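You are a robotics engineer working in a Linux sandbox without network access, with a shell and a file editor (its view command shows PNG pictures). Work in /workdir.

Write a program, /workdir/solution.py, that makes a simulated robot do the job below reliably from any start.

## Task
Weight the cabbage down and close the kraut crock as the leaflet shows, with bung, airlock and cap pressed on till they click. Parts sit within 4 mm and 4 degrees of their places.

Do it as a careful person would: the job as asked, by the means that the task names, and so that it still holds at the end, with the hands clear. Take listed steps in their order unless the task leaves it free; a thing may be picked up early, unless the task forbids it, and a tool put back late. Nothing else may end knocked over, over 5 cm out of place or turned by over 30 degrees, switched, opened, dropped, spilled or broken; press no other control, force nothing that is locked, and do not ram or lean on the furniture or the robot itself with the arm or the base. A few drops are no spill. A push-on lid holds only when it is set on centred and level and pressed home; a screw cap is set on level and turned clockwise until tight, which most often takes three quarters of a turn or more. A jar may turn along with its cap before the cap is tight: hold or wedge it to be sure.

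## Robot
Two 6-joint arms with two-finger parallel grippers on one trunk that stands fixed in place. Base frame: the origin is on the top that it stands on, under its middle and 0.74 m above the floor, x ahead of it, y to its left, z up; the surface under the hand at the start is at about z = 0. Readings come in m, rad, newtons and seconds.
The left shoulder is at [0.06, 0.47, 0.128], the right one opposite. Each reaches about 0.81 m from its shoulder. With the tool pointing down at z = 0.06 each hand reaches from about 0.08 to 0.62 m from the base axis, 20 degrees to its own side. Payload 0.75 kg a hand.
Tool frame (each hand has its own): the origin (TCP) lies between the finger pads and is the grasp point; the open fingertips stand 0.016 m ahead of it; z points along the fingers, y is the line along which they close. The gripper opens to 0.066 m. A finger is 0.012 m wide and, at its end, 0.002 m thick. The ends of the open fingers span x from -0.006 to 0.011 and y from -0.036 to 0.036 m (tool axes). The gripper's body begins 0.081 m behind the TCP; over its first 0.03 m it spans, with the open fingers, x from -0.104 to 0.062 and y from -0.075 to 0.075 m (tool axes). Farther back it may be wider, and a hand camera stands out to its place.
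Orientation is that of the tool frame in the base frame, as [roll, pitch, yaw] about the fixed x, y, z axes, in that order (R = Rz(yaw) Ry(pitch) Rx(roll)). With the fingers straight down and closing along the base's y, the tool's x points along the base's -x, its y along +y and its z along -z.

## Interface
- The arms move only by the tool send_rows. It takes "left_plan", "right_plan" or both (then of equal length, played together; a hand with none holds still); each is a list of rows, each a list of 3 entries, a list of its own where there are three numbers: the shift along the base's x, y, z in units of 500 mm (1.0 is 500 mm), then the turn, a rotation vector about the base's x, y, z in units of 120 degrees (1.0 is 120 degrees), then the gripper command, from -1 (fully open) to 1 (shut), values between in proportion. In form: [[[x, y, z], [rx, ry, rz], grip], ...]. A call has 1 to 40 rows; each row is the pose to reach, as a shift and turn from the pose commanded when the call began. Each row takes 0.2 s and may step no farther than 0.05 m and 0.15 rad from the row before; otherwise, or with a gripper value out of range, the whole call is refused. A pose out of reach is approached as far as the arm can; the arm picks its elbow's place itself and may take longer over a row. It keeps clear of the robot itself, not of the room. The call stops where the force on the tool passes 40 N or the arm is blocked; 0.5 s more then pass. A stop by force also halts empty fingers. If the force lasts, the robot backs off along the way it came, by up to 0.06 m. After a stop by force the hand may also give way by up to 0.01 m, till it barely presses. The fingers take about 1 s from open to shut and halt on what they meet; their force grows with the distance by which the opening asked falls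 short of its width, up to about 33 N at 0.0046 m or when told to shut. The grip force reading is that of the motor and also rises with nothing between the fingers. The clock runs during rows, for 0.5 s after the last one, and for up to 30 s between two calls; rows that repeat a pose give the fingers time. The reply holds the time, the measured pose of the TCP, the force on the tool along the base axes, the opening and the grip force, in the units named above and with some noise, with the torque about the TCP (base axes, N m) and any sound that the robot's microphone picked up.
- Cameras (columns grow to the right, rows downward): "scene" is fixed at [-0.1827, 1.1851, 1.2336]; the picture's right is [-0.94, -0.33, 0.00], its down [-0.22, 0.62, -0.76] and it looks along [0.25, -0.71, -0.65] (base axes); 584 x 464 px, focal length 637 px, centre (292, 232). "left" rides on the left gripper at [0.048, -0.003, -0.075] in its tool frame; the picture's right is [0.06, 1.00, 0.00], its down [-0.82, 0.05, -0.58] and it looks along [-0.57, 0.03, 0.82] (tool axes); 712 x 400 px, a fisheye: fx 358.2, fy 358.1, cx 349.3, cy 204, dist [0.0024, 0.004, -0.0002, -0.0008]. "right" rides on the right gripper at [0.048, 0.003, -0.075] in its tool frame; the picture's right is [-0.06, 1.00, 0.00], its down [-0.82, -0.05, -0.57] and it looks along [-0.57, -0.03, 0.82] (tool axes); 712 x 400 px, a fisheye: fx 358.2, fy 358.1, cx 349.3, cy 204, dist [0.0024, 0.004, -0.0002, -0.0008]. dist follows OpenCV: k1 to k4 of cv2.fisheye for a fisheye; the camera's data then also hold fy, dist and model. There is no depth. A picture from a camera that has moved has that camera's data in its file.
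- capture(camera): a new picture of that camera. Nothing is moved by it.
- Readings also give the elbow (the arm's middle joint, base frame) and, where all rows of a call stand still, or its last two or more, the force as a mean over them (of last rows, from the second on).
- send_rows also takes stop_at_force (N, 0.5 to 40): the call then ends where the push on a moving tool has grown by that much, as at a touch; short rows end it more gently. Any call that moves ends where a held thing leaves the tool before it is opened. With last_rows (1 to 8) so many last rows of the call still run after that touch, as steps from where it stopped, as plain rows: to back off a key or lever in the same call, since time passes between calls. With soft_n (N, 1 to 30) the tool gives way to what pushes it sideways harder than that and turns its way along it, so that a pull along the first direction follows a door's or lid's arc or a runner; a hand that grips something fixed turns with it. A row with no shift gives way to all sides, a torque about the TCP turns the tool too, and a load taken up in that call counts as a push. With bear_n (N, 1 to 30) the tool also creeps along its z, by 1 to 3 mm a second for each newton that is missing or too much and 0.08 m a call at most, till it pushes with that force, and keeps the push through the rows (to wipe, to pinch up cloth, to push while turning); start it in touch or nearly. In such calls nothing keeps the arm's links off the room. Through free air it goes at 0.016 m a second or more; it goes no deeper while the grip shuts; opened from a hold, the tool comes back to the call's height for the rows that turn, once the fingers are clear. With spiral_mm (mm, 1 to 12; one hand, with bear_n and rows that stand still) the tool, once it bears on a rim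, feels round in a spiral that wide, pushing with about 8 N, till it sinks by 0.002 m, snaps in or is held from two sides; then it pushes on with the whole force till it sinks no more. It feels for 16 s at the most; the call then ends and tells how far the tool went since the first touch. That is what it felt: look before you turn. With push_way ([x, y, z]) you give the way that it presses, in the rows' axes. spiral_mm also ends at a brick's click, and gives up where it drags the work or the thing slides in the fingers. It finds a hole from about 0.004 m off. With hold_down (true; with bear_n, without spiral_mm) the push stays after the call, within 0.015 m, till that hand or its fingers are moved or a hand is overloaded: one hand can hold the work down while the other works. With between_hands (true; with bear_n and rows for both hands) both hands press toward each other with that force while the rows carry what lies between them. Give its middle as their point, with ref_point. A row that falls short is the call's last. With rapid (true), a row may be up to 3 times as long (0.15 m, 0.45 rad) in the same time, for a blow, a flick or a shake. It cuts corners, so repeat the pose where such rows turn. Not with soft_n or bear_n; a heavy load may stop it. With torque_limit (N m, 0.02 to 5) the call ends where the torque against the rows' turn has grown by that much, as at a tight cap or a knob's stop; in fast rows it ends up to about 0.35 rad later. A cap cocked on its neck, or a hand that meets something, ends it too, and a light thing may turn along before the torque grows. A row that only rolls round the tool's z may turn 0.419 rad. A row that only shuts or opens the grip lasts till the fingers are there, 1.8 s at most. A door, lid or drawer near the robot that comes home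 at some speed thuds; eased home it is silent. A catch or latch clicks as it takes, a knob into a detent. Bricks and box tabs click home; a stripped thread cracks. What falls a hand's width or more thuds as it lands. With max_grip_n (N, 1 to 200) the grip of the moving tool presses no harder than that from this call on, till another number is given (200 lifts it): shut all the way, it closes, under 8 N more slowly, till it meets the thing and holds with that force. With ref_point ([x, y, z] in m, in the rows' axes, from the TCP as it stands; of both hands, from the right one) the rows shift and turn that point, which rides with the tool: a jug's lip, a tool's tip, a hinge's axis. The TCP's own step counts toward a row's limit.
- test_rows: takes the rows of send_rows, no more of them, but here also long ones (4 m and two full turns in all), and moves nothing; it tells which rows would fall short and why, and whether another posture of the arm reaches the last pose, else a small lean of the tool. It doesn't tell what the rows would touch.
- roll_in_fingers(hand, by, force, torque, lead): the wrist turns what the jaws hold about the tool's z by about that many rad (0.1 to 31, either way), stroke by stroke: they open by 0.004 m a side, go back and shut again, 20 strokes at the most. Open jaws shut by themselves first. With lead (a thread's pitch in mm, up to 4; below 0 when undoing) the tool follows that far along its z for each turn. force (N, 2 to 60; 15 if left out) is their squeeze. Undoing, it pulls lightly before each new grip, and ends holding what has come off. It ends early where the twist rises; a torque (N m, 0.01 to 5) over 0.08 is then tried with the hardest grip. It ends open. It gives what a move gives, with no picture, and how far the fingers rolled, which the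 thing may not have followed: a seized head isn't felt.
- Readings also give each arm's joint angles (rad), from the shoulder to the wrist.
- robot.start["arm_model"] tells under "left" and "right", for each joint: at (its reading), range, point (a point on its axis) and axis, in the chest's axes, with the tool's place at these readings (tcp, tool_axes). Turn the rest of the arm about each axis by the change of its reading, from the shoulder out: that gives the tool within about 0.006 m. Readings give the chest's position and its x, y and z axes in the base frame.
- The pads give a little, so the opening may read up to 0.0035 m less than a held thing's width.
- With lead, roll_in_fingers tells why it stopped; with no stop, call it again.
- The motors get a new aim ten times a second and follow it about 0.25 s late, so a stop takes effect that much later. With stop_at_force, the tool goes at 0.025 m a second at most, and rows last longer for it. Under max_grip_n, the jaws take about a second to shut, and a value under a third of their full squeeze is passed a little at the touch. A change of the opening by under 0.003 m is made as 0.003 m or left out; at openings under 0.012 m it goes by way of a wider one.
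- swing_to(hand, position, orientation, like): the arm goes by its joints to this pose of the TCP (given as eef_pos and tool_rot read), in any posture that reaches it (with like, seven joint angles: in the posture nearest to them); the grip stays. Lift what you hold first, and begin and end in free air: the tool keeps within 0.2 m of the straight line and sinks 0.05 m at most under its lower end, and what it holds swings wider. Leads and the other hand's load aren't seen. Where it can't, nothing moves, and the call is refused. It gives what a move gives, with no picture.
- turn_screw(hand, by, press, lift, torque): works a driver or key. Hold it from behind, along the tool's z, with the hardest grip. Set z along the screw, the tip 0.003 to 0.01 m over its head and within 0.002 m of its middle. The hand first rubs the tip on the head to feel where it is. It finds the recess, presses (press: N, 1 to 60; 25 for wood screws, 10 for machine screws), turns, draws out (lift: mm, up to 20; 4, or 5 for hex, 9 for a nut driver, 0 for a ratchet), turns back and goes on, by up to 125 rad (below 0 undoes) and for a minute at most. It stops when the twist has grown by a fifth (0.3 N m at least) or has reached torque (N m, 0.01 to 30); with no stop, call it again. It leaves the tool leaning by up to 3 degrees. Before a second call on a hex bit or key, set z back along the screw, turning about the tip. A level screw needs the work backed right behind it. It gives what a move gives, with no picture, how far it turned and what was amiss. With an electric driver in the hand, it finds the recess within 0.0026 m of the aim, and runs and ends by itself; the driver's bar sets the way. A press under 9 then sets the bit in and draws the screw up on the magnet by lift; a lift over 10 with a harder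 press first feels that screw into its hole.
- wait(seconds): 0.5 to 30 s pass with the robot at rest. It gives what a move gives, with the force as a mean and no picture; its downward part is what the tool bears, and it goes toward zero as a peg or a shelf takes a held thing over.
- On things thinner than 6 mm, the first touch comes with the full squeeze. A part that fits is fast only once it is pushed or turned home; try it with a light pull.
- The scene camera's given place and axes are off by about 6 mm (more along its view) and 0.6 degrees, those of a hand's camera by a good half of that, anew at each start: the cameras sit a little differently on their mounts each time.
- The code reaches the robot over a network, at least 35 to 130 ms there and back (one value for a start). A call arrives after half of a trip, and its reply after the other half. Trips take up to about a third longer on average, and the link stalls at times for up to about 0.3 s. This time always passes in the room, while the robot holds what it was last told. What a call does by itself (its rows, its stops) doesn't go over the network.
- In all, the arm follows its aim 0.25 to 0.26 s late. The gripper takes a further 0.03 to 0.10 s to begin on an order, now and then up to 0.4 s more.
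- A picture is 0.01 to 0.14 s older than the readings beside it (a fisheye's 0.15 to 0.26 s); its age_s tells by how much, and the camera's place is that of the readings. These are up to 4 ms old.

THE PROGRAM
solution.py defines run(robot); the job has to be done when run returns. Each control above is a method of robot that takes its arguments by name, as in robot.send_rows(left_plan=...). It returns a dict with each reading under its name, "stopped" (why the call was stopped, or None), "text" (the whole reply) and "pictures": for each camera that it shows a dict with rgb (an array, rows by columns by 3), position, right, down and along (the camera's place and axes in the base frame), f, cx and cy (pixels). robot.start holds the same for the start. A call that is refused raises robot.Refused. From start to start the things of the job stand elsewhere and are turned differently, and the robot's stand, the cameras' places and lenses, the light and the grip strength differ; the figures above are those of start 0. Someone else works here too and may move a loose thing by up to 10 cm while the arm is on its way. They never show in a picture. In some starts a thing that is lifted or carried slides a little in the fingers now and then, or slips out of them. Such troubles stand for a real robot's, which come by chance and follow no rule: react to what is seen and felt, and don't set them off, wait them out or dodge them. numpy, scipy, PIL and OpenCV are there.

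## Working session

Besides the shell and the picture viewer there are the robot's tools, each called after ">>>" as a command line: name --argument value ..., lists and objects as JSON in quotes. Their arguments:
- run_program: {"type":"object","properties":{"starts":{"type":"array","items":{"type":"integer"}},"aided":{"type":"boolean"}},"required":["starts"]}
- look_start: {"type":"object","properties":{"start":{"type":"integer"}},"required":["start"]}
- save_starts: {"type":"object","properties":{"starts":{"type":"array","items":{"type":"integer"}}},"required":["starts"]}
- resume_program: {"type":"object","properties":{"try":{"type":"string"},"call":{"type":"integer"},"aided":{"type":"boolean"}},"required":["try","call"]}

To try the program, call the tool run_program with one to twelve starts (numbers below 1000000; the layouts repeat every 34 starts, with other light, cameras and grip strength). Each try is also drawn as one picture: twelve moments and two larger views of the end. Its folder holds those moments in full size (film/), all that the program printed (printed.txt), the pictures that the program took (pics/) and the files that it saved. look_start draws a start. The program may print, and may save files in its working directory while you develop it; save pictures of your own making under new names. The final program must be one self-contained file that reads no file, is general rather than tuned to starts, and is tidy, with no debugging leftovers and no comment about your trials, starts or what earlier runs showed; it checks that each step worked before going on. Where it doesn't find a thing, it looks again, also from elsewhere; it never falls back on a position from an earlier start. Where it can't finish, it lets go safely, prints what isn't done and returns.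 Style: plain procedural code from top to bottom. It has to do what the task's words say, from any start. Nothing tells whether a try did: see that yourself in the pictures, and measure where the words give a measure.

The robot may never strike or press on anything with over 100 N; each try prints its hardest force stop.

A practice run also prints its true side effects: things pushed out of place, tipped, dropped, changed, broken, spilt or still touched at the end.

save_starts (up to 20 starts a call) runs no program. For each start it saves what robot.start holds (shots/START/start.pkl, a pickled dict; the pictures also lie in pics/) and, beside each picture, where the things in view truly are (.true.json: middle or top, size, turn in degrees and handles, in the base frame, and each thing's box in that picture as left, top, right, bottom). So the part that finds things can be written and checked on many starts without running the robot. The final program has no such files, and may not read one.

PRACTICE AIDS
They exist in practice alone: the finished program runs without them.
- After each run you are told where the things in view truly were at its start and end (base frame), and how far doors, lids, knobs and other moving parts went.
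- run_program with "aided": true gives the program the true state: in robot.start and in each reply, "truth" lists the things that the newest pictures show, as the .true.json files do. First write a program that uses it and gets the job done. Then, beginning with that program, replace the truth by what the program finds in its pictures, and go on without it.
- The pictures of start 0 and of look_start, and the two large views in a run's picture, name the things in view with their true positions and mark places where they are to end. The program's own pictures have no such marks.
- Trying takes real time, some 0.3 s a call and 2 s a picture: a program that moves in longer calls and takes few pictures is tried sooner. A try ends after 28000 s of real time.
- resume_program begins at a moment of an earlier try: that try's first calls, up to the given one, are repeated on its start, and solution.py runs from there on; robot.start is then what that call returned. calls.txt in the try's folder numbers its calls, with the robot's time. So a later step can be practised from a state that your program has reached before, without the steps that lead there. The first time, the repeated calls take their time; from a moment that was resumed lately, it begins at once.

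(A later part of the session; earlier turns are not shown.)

View /workdir/runs/020_start165/film.png

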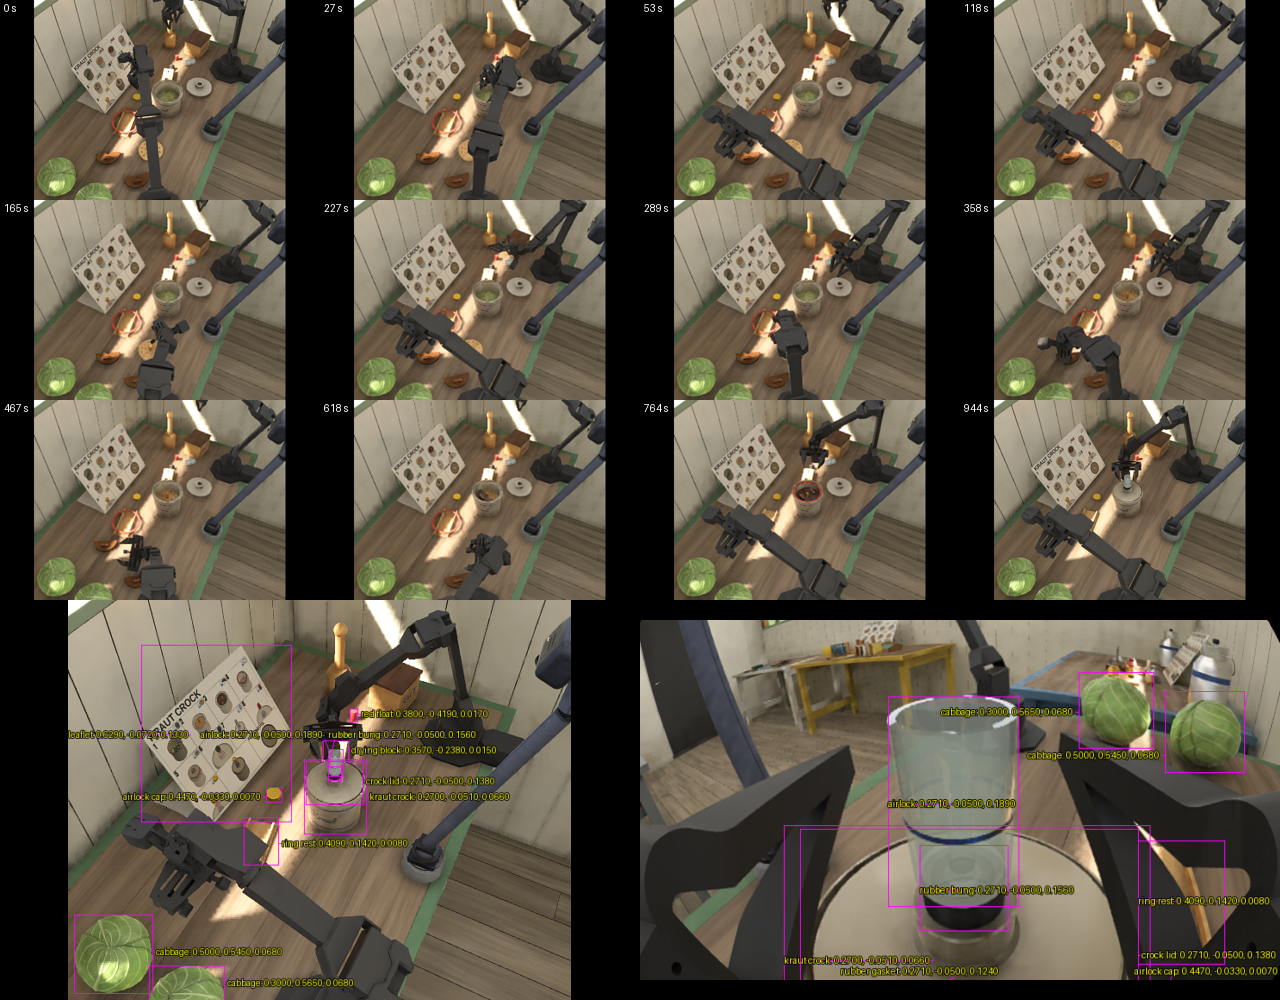

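```bash
cd /workdir; wc -l src/*.py tools/*.py; ls runs exp
```

```text
   192 src/10_geometry.py
    98 src/20_things.py
   179 src/30_hand.py
   244 src/35_vision.py
   192 src/40_motion.py
    92 src/45_cameras.py
   182 src/50_find.py
    67 src/60_grips.py
   140 src/70_handling.py
   245 src/80_job.py
    47 tools/ba.py
    49 tools/base.py
     4 tools/build.py
    36 tools/cal1.py
    43 tools/cal2.py
    26 tools/cal3.py
    33 tools/cal4.py
    23 tools/col.py
    16 tools/crops.py
    23 tools/det.py
    73 tools/dev.py
    13 tools/diag.py
    85 tools/dims.py
     5 tools/ed.py
    31 tools/errm.py
    48 tools/fing.py
    19 tools/handgeo.py
    15 tools/lay.py
     3 tools/lib.py
    52 tools/models.py
    15 tools/mont.py
    24 tools/plan0.py
    32 tools/plan1.py
    10 tools/raw.py
    14 tools/rep.py
    42 tools/replay.py
    33 tools/sag.py
    24 tools/sc.py
     9 tools/sheet.py
    32 tools/surv.py
    94 tools/vis.py
    13 tools/wall.py
  2617 total
exp:
all1.py
collect.py
full.py
press.py
selfcol.py
stair.py
surv.py

runs:
003_start5
004_start6
005_start6
006_start1
006_start12
006_start6
007_start1
008_start18
008_start29
009_start6
010_start18
011_start6
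012_start18
013_start18
014_start18
015_start18
016_start34
016_start37
016_start39
016_start43
016_start46
016_start50
016_start53
016_start57
016_start60
016_start63
016_start64
016_start67
017_start69
017_start70
017_start72
017_start74
017_start77
017_start79
017_start83
017_start87
017_start90
017_start93
017_start97
017_start98
018_start103
019_start104
019_start106
019_start108
019_start111
020_start138
020_start142
020_start145
020_start155
020_start165
020_start166
```

```bash
cd /workdir; cat src/10_geometry.py src/20_things.py src/30_hand.py
```

```text
from functools import cache
from types import SimpleNamespace

import cv2
import numpy as np
from scipy.linalg import block_diag
from scipy.spatial import ConvexHull
from scipy.spatial.transform import Rotation

HANDS = ("left", "right")
X, Y, Z = np.eye(3)
DEG = np.pi / 180
inv = np.linalg.inv
norm = np.linalg.norm


# ---------------------------------------------------------------- rigid motions

def turn(axis, angle=1.0):
    """Rotation matrices for the rotation vectors axis * angle."""
    vectors = np.asarray(axis, float) * np.asarray(angle, float)[..., None]
    return Rotation.from_rotvec(vectors.reshape(-1, 3)).as_matrix().reshape(vectors.shape + (3,))


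def frame(rotation=np.eye(3), origin=(0, 0, 0)):
    rotation, origin = np.asarray(rotation), np.asarray(origin)
    pose = np.zeros(np.broadcast_shapes(rotation.shape[:-2], origin.shape[:-1]) + (4, 4))
    pose[..., :3, :3], pose[..., :3, 3], pose[..., 3, 3] = rotation, origin, 1
    return pose


def moved(pose, points):
    return points @ np.swapaxes(pose[..., :3, :3], -1, -2) + pose[..., None, :3, 3]


def shifted(pose, shift):
    return frame(origin=shift) @ pose


def nudged(pose, step):
    """The pose shifted by step[:3] and turned about its own origin by step[3:]."""
    return frame(turn(step[3:]) @ pose[:3, :3], pose[:3, 3] + step[:3])


def step_to(start, goal):
    spin = Rotation.from_matrix(goal[:3, :3] @ start[:3, :3].T).as_rotvec()
    return np.r_[goal[:3, 3] - start[:3, 3], spin]


def twist(axes, point):
    """Turns a step in these axes, about this point, into one about the base frame's origin."""
    return np.block([[axes, np.cross(point, axes.T).T], [np.zeros((3, 3)), axes]])


def unit(vectors):
    return vectors / (norm(vectors, axis=-1, keepdims=True) + 1e-12)


def angle_between(a, b):
    return np.arccos(np.clip(np.sum(unit(a) * unit(b), axis=-1), -1, 1))


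def spread(metres, degrees):
    """Covariance of a pose step from standard deviations of its shift and its turn."""
    return np.diag(np.r_[np.ones(3) * metres, np.ones(3) * degrees * DEG] ** 2)


# ---------------------------------------------------------------- arm kinematics

SHOULDER = {"left": frame(origin=(0.06, 0.47, 0.128)), "right": frame(origin=(0.06, -0.47, 0.128))}
UPPER_ARM, FOREARM, HAND_LENGTH = np.array([0.05955, 0, 0.3]), 0.3, 0.1997
# The wrist stays bent one way, well away from its straight posture.
JOINT_LOW = np.array([-1.9, -1.2, 0.28, -2.6, 0.40, -2.9])
JOINT_HIGH = np.array([1.9, 1.15, 2.85, 2.6, 2.10, 2.9])


def chain(base, joints):
    """Tool pose, joint axes and points on these axes, for one or many sets of joint angles."""
    q = np.moveaxis(np.asarray(joints), -1, 0)
    waist = base[:3, :3] @ turn(Z, q[0])
    forearm = waist @ turn(Y, q[1] + q[2])
    rolled = forearm @ turn(Z, q[3])
    tool = rolled @ turn(Y, q[4]) @ turn(Z, q[5])
    elbow = base[:3, 3] + waist @ turn(Y, q[1]) @ UPPER_ARM
    wrist = elbow + FOREARM * forearm[..., 2]
    shoulder = np.broadcast_to(base[:3, 3], elbow.shape)
    axes = [waist[..., 2], waist[..., 1], waist[..., 1], forearm[..., 2], rolled[..., 1], tool[..., 2]]
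    points = [shoulder, shoulder, elbow, wrist, wrist, wrist]
    return frame(tool, wrist + HAND_LENGTH * tool[..., 2]), np.stack(axes, -2), np.stack(points, -2)


def solve_chain(base, pose):
    """Joint angles for tool poses; a pose out of reach gives a straight elbow."""
    pose = inv(base) @ pose
    wrist = pose[..., :3, 3] - HAND_LENGTH * pose[..., :3, 2]
    waist = np.arctan2(wrist[..., 1], wrist[..., 0])
    reach, upper = norm(wrist, axis=-1), norm(UPPER_ARM)
    bend = np.arccos(np.clip((reach ** 2 - upper ** 2 - FOREARM ** 2) / (2 * upper * FOREARM), -1, 1))
    offset = np.arctan2(UPPER_ARM[0], UPPER_ARM[2])
    shoulder = (np.arccos(wrist[..., 2] / reach) - offset
                - np.arctan2(FOREARM * np.sin(bend), upper + FOREARM * np.cos(bend)))
    rest = turn(Y, -shoulder - bend - offset) @ turn(Z, -waist) @ pose[..., :3, :3]
    return np.stack([waist, shoulder, bend + offset, np.arctan2(rest[..., 1, 2], rest[..., 0, 2]),
                     np.arccos(np.clip(rest[..., 2, 2], -1, 1)),
                     np.arctan2(rest[..., 2, 1], -rest[..., 2, 0])], -1)


def joint_room(joints):
    """Angle left to the nearest joint limit; negative beyond it."""
    room = np.minimum(joints - JOINT_LOW, JOINT_HIGH - joints)
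    return np.minimum(room.min(-1), joints[..., 2] - JOINT_LOW[2] - 0.12)


# ---------------------------------------------------------------- solids

def tube(inner, outer, low, high):
    return np.array([inner, outer, low, high])


def hull(points):
    """A convex solid as the planes that bound it."""
    return np.unique(ConvexHull(points).equations.round(6), axis=0)


def corners(xs, ys, zs):
    return np.array([(x, y, z) for x in xs for y in ys for z in zs])


def distance_to(solid, points):
    """Signed distance of points from a tube or a hull."""
    if solid.ndim == 2:
        return (points @ solid[:, :3].T + solid[:, 3]).max(-1)
    inner, outer, low, high = solid
    radius = np.hypot(points[..., 0], points[..., 1])
    across = np.maximum(radius - outer, inner - radius) if inner else radius - outer
    along = np.maximum(low - points[..., 2], points[..., 2] - high)
    return np.minimum(np.maximum(across, along), 0) + np.hypot(np.maximum(across, 0), np.maximum(along, 0))


def hides(solid, points, eye, margin):
    """Which sight lines from the points to the eye pass through the solid, grown by margin."""
    rays = eye - points + 1e-12
    if solid.ndim == 2:
        rate = rays @ solid[:, :3].T
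        meet = (margin - points @ solid[:, :3].T - solid[:, 3]) / rate
        enter, leave = np.where(rate < 0, meet, 0).max(1), np.where(rate > 0, meet, 1).min(1)
        return np.maximum(enter, 0) < np.minimum(leave, 1)
    inner, outer, low, high = solid
    a = np.sum(rays[:, :2] ** 2, 1)
    nearest = -np.sum(rays[:, :2] * points[:, :2], 1) / a
    miss = np.sum(points[:, :2] ** 2, 1) - a * nearest ** 2
    half, bore = (np.sqrt(np.maximum(max(r, 0) ** 2 - miss, 0) / a)
                  for r in (outer + margin, inner and inner - margin))
    ends = (np.array([[low - margin], [high + margin]]) - points[:, 2]) / rays[:, 2]
    enter = np.maximum(np.maximum(ends.min(0), nearest - half), 0)
    leave = np.minimum(np.minimum(ends.max(0), nearest + half), 1)
    return (enter < leave) & ((enter < nearest - bore) | (leave > nearest + bore))


# ---------------------------------------------------------------- edges: rows of point and tangent

def arc(radius, height, count, centre=(0, 0), start=0, end=2 * np.pi):
    a = start + (end - start) * (np.arange(count) + 0.5) / count
    return np.stack([centre[0] + radius * np.cos(a), centre[1] + radius * np.sin(a), 0 * a + height,
                     -np.sin(a), np.cos(a), 0 * a], 1)


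def line(start, end, count):
    start, end = np.array(start, float), np.array(end, float)
    points = start + (end - start) * (np.arange(count)[:, None] + 0.5) / count
    return np.hstack([points, np.tile(unit(end - start), (count, 1))])


def outline(points, count):
    return np.vstack([line(a, b, count) for a, b in zip(points, np.roll(points, -1, axis=0))])


def flanks(radius, low, high, eye):
    """The two straight edges of an upright cylinder's silhouette."""
    facing = np.arctan2(eye[1], eye[0])
    half = np.arccos(min(radius / np.hypot(eye[0], eye[1]), 1))
    count = int(np.clip((high - low) / 0.0025, 3, 14))
    sides = [radius * np.array([np.cos(a), np.sin(a), 0]) for a in (facing - half, facing + half)]
    return np.vstack([line(side + low * Z, side + high * Z, count) for side in sides])


def horizon(radius, height, eye):
    """The silhouette of a ball."""
    way = eye - height * Z
    ring = arc(radius * np.sqrt(max(1 - radius ** 2 / (way @ way), 0)), radius ** 2 / norm(way), int(14 + 800 * radius))
    rotation = turn(unit(np.cross(Z, way)), angle_between(Z, way))
    return np.hstack([ring[:, :3] @ rotation.T + height * Z, ring[:, 3:] @ rotation.T])


# ---------------------------------------------------------------- what the things look like

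def shape(solids, rings=(), cylinders=(), edges=(), balls=(), size=0):
    """Solids give occlusion and clearance; rings, edges and the silhouettes of cylinders and balls show in a picture."""
    edges = np.vstack([np.zeros((0, 6)), *(arc(radius, height, int(14 + 800 * radius)) for radius, height in rings), *edges])
    return SimpleNamespace(solids=solids, edges=edges, cylinders=cylinders, balls=balls, skin=edges[::3, :3],
                           extent=norm(edges[:, :3], axis=1).max(initial=size))


def box(half_x, half_y, low, high):
    return hull(corners((-half_x, half_x), (-half_y, half_y), (low, high)))


def box_edges(half_x, half_y, low, high):
    top = corners((-half_x, half_x), (-half_y, half_y), (high,))[[0, 1, 3, 2]]
    bottom = top - (high - low) * Z
    return [outline(top, 12), outline(bottom, 12)] + [line(a, b, int(200 * (high - low)) + 1) for a, b in zip(bottom, top)]


def leaflet_shape():
    board = np.array([(-0.21, -0.0965, 0.002), (0.21, -0.0965, 0.002), (0.21, 0.038, 0.265), (-0.21, 0.038, 0.265)])
    return shape([hull(np.vstack([board, board + 0.01 * Y]))], edges=[outline(board, 30)])


def follower_shape():
    holes = [arc(0.0023, 0.007, 6, radius * turn(Z, k * 2 * np.pi / count)[:2, 0])
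             for count, radius in ((12, 0.044), (6, 0.025)) for k in range(count)]
    return shape([tube(0, 0.058, 0, 0.007), tube(0, 0.0078, 0, 0.043)],
                 [(0.0573, 0.0072), (0.058, 0.0006), (0.006, 0.043)], [(0.0078, 0.010, 0.039)], holes)


def weight_shape():
    edges = [outline([(-0.0172, 0.0279, 0.0327), (0.0172, 0.0279, 0.0327),
                      (0.0172, 0.039, 0.0327), (-0.0172, 0.039, 0.0327)], 6)]
    for z in (0.0014, 0.0179):
        edges += [arc(0.0573, z, 36, start=0.045, end=np.pi - 0.045), arc(0.0109, z, 8, start=0.24, end=np.pi - 0.24)]
        edges += [line((side * 0.0109, 0.0026, z), (side * 0.0572, 0.0026, z), 10) for side in (1, -1)]
    rim = 0.0573 * turn(Z, np.linspace(0.045, np.pi - 0.045, 19))[..., 0]
    return shape([hull(np.vstack([rim, rim + 0.0179 * Z])), hull(corners((-0.0172, 0.0172), (0.0279, 0.039), (0, 0.0327)))],
                 edges=edges)


def fingers_shape(width):
    edges = []
    for side in (1, -1):
        near, far, back, outer, outer_back = (
            (x, side * (width / 2 + y), z) for x, y, z in ((0.0095, 0, 0.0161), (-0.0016, 0, 0.0163), (-0.016, 0.0034, -0.03),
                                                           (0.0108, 0.0053, 0.0056), (0.0162, 0.0154, -0.02)))
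        edges += [line(near, far, 8)[1:-1], line(far, back, 16)[1:], line(outer, outer_back, 16)[1:]]
    return shape([], edges=edges)


SHAPES = {
    "crock": shape([tube(0, 0.0702, 0.003, 0.0667), tube(0.0625, 0.0702, 0.003, 0.1218),
                    tube(0.0625, 0.078, 0.1158, 0.1218), tube(0.075, 0.078, 0.1158, 0.1315)],
                   [(0.078, 0.131), (0.075, 0.1317), (0.0625, 0.1218), (0.0625, 0.0667), (0.0779, 0.1158)]
                   + [(0.0702, z) for z in (0.0215, 0.025, 0.0953, 0.0988)], [(0.0702, 0.01, 0.11)]),
    "follower": follower_shape(),
    "weight": weight_shape(),
    "gasket": shape([tube(0.0632, 0.0725, 0, 0.0038)], [(r, z) for r in (0.0632, 0.0725) for z in (0, 0.0038)]),
    "lid": shape([tube(0.0121, 0.0718, 0.0063, 0.0126), tube(0.0121, 0.0205, 0.002, 0.0365)],
                 [(0.072, 0.0126), (0.0718, 0.0063), (0.0206, 0.036), (0.0141, 0.0365), (0.0121, 0.0073)],
                 [(0.0205, 0.017, 0.033)]),
    "bung": shape([tube(0.0067, 0.0159, 0.014, 0.0278), tube(0.0067, 0.0117, 0, 0.0278)],
                  [(0.0159, 0.0278), (0.0159, 0.014), (0.0067, 0.0278), (0.0104, 0)],
                  [(0.0159, 0.015, 0.027), (0.0117, 0.004, 0.012)]),
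    "airlock": shape([tube(0, 0.0175, 0.027, 0.082), tube(0, 0.0046, 0.002, 0.082)],
                     [(0.0175, 0.082), (0.0177, 0.027), (0.0035, 0), (0.0175, 0.0512), (0.0175, 0.0531)],
                     [(0.0175, 0.03, 0.08), (0.0046, 0.006, 0.024)]),
    "float": shape([tube(0, 0.0109, 0, 0.0328)], [(0.0101, 0.0328), (0.0109, 0)], [(0.0109, 0.002, 0.03)]),
    "cap": shape([tube(0, 0.0209, 0, 0.012)], [(0.021, 0.012), (0.0209, 0)], [(0.0209, 0.002, 0.01)]),
    "block": shape([box(0.06, 0.03, 0, 0.03)], edges=box_edges(0.06, 0.03, 0, 0.03)),
    "rest": shape([box(0.08, 0.0435, 0, 0.005), box(0.08, 0.039, 0, 0.0158)], edges=box_edges(0.08, 0.0435, 0, 0.005)[:2]
                  + [line((-0.078, y, 0.0158), (0.078, y, 0.0158), 14) for y in (-0.038, -0.032, 0.032, 0.038)]),
    "salt box": shape([box(0.065, 0.055, 0, 0.11), box(0.069, 0.059, 0.102, 0.11)],
                      edges=box_edges(0.065, 0.055, 0, 0.102)[1:] + box_edges(0.069, 0.059, 0.102, 0.11)[:2]),
    "tamper": shape([tube(0, 0.04, 0, 0.08), tube(0, 0.0155, 0, 0.25), tube(0, 0.02, 0.215, 0.25)], [(0.04, 0.002)],
                    [(0.04, 0.005, 0.04), (0.04, 0.04, 0.065), (0.0158, 0.1, 0.15), (0.0158, 0.15, 0.205)],
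                    balls=[(0.022, 0.231)], size=0.253),
    "cabbage": shape([hull(0.07 * Z + (0.079, 0.079, 0.07) * Rotation.create_group("I").apply(unit(X + 0.3 * Y + 0.1 * Z)))],
                     balls=[(0.0725, 0.068)], size=0.14),
    "leaflet": leaflet_shape(),
    "trunk": shape([tube(0, 0.05, 0, 0.12), hull(np.vstack([corners((-0.03, 0.03), (-0.03, 0.03), (0.1,)),
                                                            corners((-0.2, -0.1), (-0.03, 0.03), (0.6,))]))], [(0.2, 0.6)]),
    "arm base": shape([tube(0, 0.115, 0, 0.025), tube(0, 0.09, 0, 0.15)], [(0.09, 0.15)]),
}

# Where a part is pinched: its width there, the points in its frame (best first), and how far up the pads these may lie.
HOLDS = {"follower": (0.0156, [(0, 0, 0.030)], (0.012,)),
         "weight": (0.012, [(0, 0.0335, 0.027)], (0.006, 0.004)),
         "gasket": (0.0093, [(0, 0.0678, 0.002)], (0.004,)),
         "lid": (0.041, [(0, 0, 0.027)], (0.010, 0.006)),
         "bung": (0.032, [(0, 0, 0.022), (0, 0, 0.018)], (0.006, 0.004)),
         "airlock": (0.035, [(0, 0, z) for z in (0.055, 0.046, 0.038, 0.064, 0.073)], (0.011, 0.007)),
         "float": (0.022, [(0, 0, 0.028)], (0.005,)),
         "cap": (0.042, [(0, 0, 0.008)], (0.005, 0.003))}


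# ---------------------------------------------------------------- the robot's own shape

OPEN = 0.066
MOUNT = {"left": frame(turn((-0.49023, -0.46170, 1.45984)), (0.04822, -0.00281, -0.07504)),
         "right": frame(turn((-0.46881, -0.49813, 1.57469)), (0.04797, 0.00305, -0.07359))}
# Sections of a finger from its tip back: z, least and greatest x, inner and outer face.
FINGER = np.array([[0.0163, -0.0016, 0.0095, 0.0000, 0.0020],
                   [0.0110, -0.0034, 0.0104, 0.0004, 0.0039],
                   [0.0056, -0.0053, 0.0113, 0.0008, 0.0058],
                   [-0.0050, -0.0090, 0.0135, 0.0016, 0.0105],
                   [-0.0125, -0.0115, 0.0152, 0.0022, 0.0137],
                   [-0.0200, -0.0140, 0.0170, 0.0027, 0.0170],
                   [-0.0350, -0.0195, 0.0250, 0.0038, 0.0235],
                   [-0.0500, -0.0270, 0.0320, 0.0050, 0.0270],
                   [-0.0700, -0.0240, 0.0240, 0.0060, 0.0270]])
# Balls (x, y, z, radius) that cover the rail, the two camera housings and the wrist.
PALM = np.array([(0, y, -0.088, 0.024) for y in np.linspace(-0.06, 0.06, 7)]
                + [(0.048, 0, -0.078, 0.015), (0.03, 0, -0.085, 0.012), (-0.055, 0, -0.122, 0.018),
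                   (-0.092, -0.01, -0.11, 0.029), (-0.092, 0.01, -0.11, 0.029),
                   (-0.01, 0, -0.125, 0.036), (-0.005, 0, -0.16, 0.04), (0, 0, -0.2, 0.042)])


def finger_corners(width, side):
    return np.array([(x, side * (width / 2 + y), z)
                     for z, *section in FINGER for x in section[:2] for y in section[2:]])


@cache
def finger_solids(width):
    return [hull(finger_corners(width, side)) for side in (1, -1)]


def arm_balls(hand, joints):
    """Centres and radii of balls that cover the arm and the hand, without the fingers."""
    tool, _, points = chain(base(hand), joints)
    shoulder, elbow, wrist = (points[..., [k], :] for k in (1, 2, 3))
    along = np.linspace(0.15, 1, 6)[:, None]
    centres = [moved(tool, PALM[:, :3]), shoulder + (elbow - shoulder) * along, wrist + (elbow - wrist) * along]
    return np.concatenate(centres, -2), np.r_[PALM[:, 3], [0.04] * 12]


def other(hand):
    return HANDS[1 - HANDS.index(hand)]


# ---------------------------------------------------------------- what is known, and how well
# The arms' joint offsets, the cameras' mounts and the things' poses are unknowns of one
# least-squares problem, which takes in every sighting of a thing in a hand's picture.

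world = SimpleNamespace()


def unknown(prior, **more):
    """Six more unknowns with this prior covariance."""
    first = len(world.covariance)
    world.covariance = block_diag(world.covariance, prior)
    world.unknowns.append(SimpleNamespace(value=np.zeros(6), weight=inv(prior), slot=slice(first, first + 6), **more))
    return world.unknowns[-1]


def site(anchor, prior, holder=None):
    """An uncertain pose near the anchor, in the base frame or in the holder's tool frame."""
    return unknown(prior, anchor=anchor, holder=holder)


def local_error(read):
    """What the joint offsets leave unexplained near one posture."""
    return unknown(np.diag(np.square([0.0005, 0.0006, 0.0006, 0.0015, 0.0015, 0.0015])), near=read)


def begin(robot):
    vars(world).update(robot=robot, arms={}, things={}, sightings=[], unknowns=[], covariance=np.zeros((0, 0)),
                       headroom=0.25, clicks=0, lost={})
    for hand in HANDS:
        world.arms[hand] = SimpleNamespace(
            offsets=unknown(np.diag((np.array([0.7, 0.7, 0.7, 2.5, 2.5, 2.5]) * DEG) ** 2)),
            base=site(SHOULDER[hand], spread(0.004, 0.7)), mount=site(MOUNT[hand], spread(0.0025, 0.25), hand),
            local=local_error(np.zeros(6)),
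            opening=OPEN, load=None)
        add_thing(hand + " arm's base", "arm base", frame(origin=SHOULDER[hand][:3, 3] * (1, 1, 0)))
    add_thing("trunk", "trunk", frame())
    take_readings(robot.start)


def take_readings(reply):
    world.clicks += any(sound in str(reply.get("heard")) for sound in ("snap", "click"))
    for hand, arm in world.arms.items():
        rotation = Rotation.from_euler("xyz", reply[hand + "_tool_rot"]).as_matrix()
        arm.read = solve_chain(SHOULDER[hand], frame(rotation, reply[hand + "_eef_pos"]))
        arm.width, arm.squeeze = reply[hand + "_width"], reply[hand + "_grasp_force"]
        arm.force = np.array(reply[hand + "_contact_force"])


def add_thing(name, kind, pose, prior=spread(0.01, 5)):
    world.things[name] = SimpleNamespace(name=name, kind=kind, shape=SHAPES[kind], site=site(pose, prior))
    return world.things[name]


def joints(hand, arms=None):
    """The true joint angles: the readings corrected by the calibration."""
    arm = (arms or world.arms)[hand]
    return arm.read + arm.offsets.value + arm.local.value


def own_pose(place):
    return nudged(place.anchor, place.value)


def base(hand):
    return own_pose(world.arms[hand].base)


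def tool_at(hand, posture):
    return chain(base(hand), posture)[0]


def joints_for(hand, pose):
    return solve_chain(base(hand), pose)


def tool(hand):
    return tool_at(hand, joints(hand))


def pose_of(thing):
    return (tool(thing.site.holder) if thing.site.holder else np.eye(4)) @ own_pose(thing.site)


def locate(place, arms):
    """A site's pose in the base frame, and how it moves with each unknown."""
    slopes, parent = np.zeros((6, len(world.covariance))), np.eye(4)
    if place.holder:
        arm = arms[place.holder]
        parent, axes, points = chain(base(place.holder), joints(place.holder, arms))
        slopes[:, arm.base.slot] = twist(np.eye(3), points[0])
        slopes[:, arm.offsets.slot] = slopes[:, arm.local.slot] = np.hstack([np.cross(points, axes), axes]).T
    pose = parent @ own_pose(place)
    slopes[:, place.slot] = twist(parent[:3, :3], pose[:3, 3])
    return pose, slopes


def seen_from(hand, place, arms):
    """A site's pose in a camera's frame, and how it moves with each unknown."""
    camera, camera_slopes = locate(arms[hand].mount, arms)
    pose, slopes = locate(place, arms)
    return inv(camera) @ pose, inv(twist(camera[:3, :3], pose[:3, 3])) @ (slopes - camera_slopes)


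def residual(sighting):
    """By how many standard deviations a sighting differs from what is known, and the slopes of that."""
    pose, slopes = seen_from(sighting.hand, sighting.site, sighting.arms)
    return sighting.target - sighting.root @ step_to(sighting.pose, pose), sighting.root @ slopes


def correct(step):
    for block in world.unknowns:
        block.value = block.value + step[block.slot]


def take_in(sighting):
    """One Kalman step for a new sighting."""
    miss, slopes = residual(sighting)
    gain = world.covariance @ slopes.T @ inv(slopes @ world.covariance @ slopes.T + np.eye(6))
    world.covariance = world.covariance - gain @ (slopes @ world.covariance)
    world.sightings.append(sighting)
    correct(gain @ miss)


def calibrate():
    """A Gauss-Newton step on all unknowns; sightings that disagree with the rest lose their weight."""
    if world.sightings:
        misses, slopes = map(np.array, zip(*map(residual, world.sightings)))
        trust = 1 / np.sqrt(1 + np.sum(misses ** 2, 1, keepdims=True) / 16)
        misses, slopes = np.concatenate(trust * misses), np.concatenate(trust[..., None] * slopes)
        prior = block_diag(*(block.weight for block in world.unknowns))
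        world.covariance = inv(prior + slopes.T @ slopes)
        correct(world.covariance @ (slopes.T @ misses - prior @ np.concatenate([block.value for block in world.unknowns])))
```

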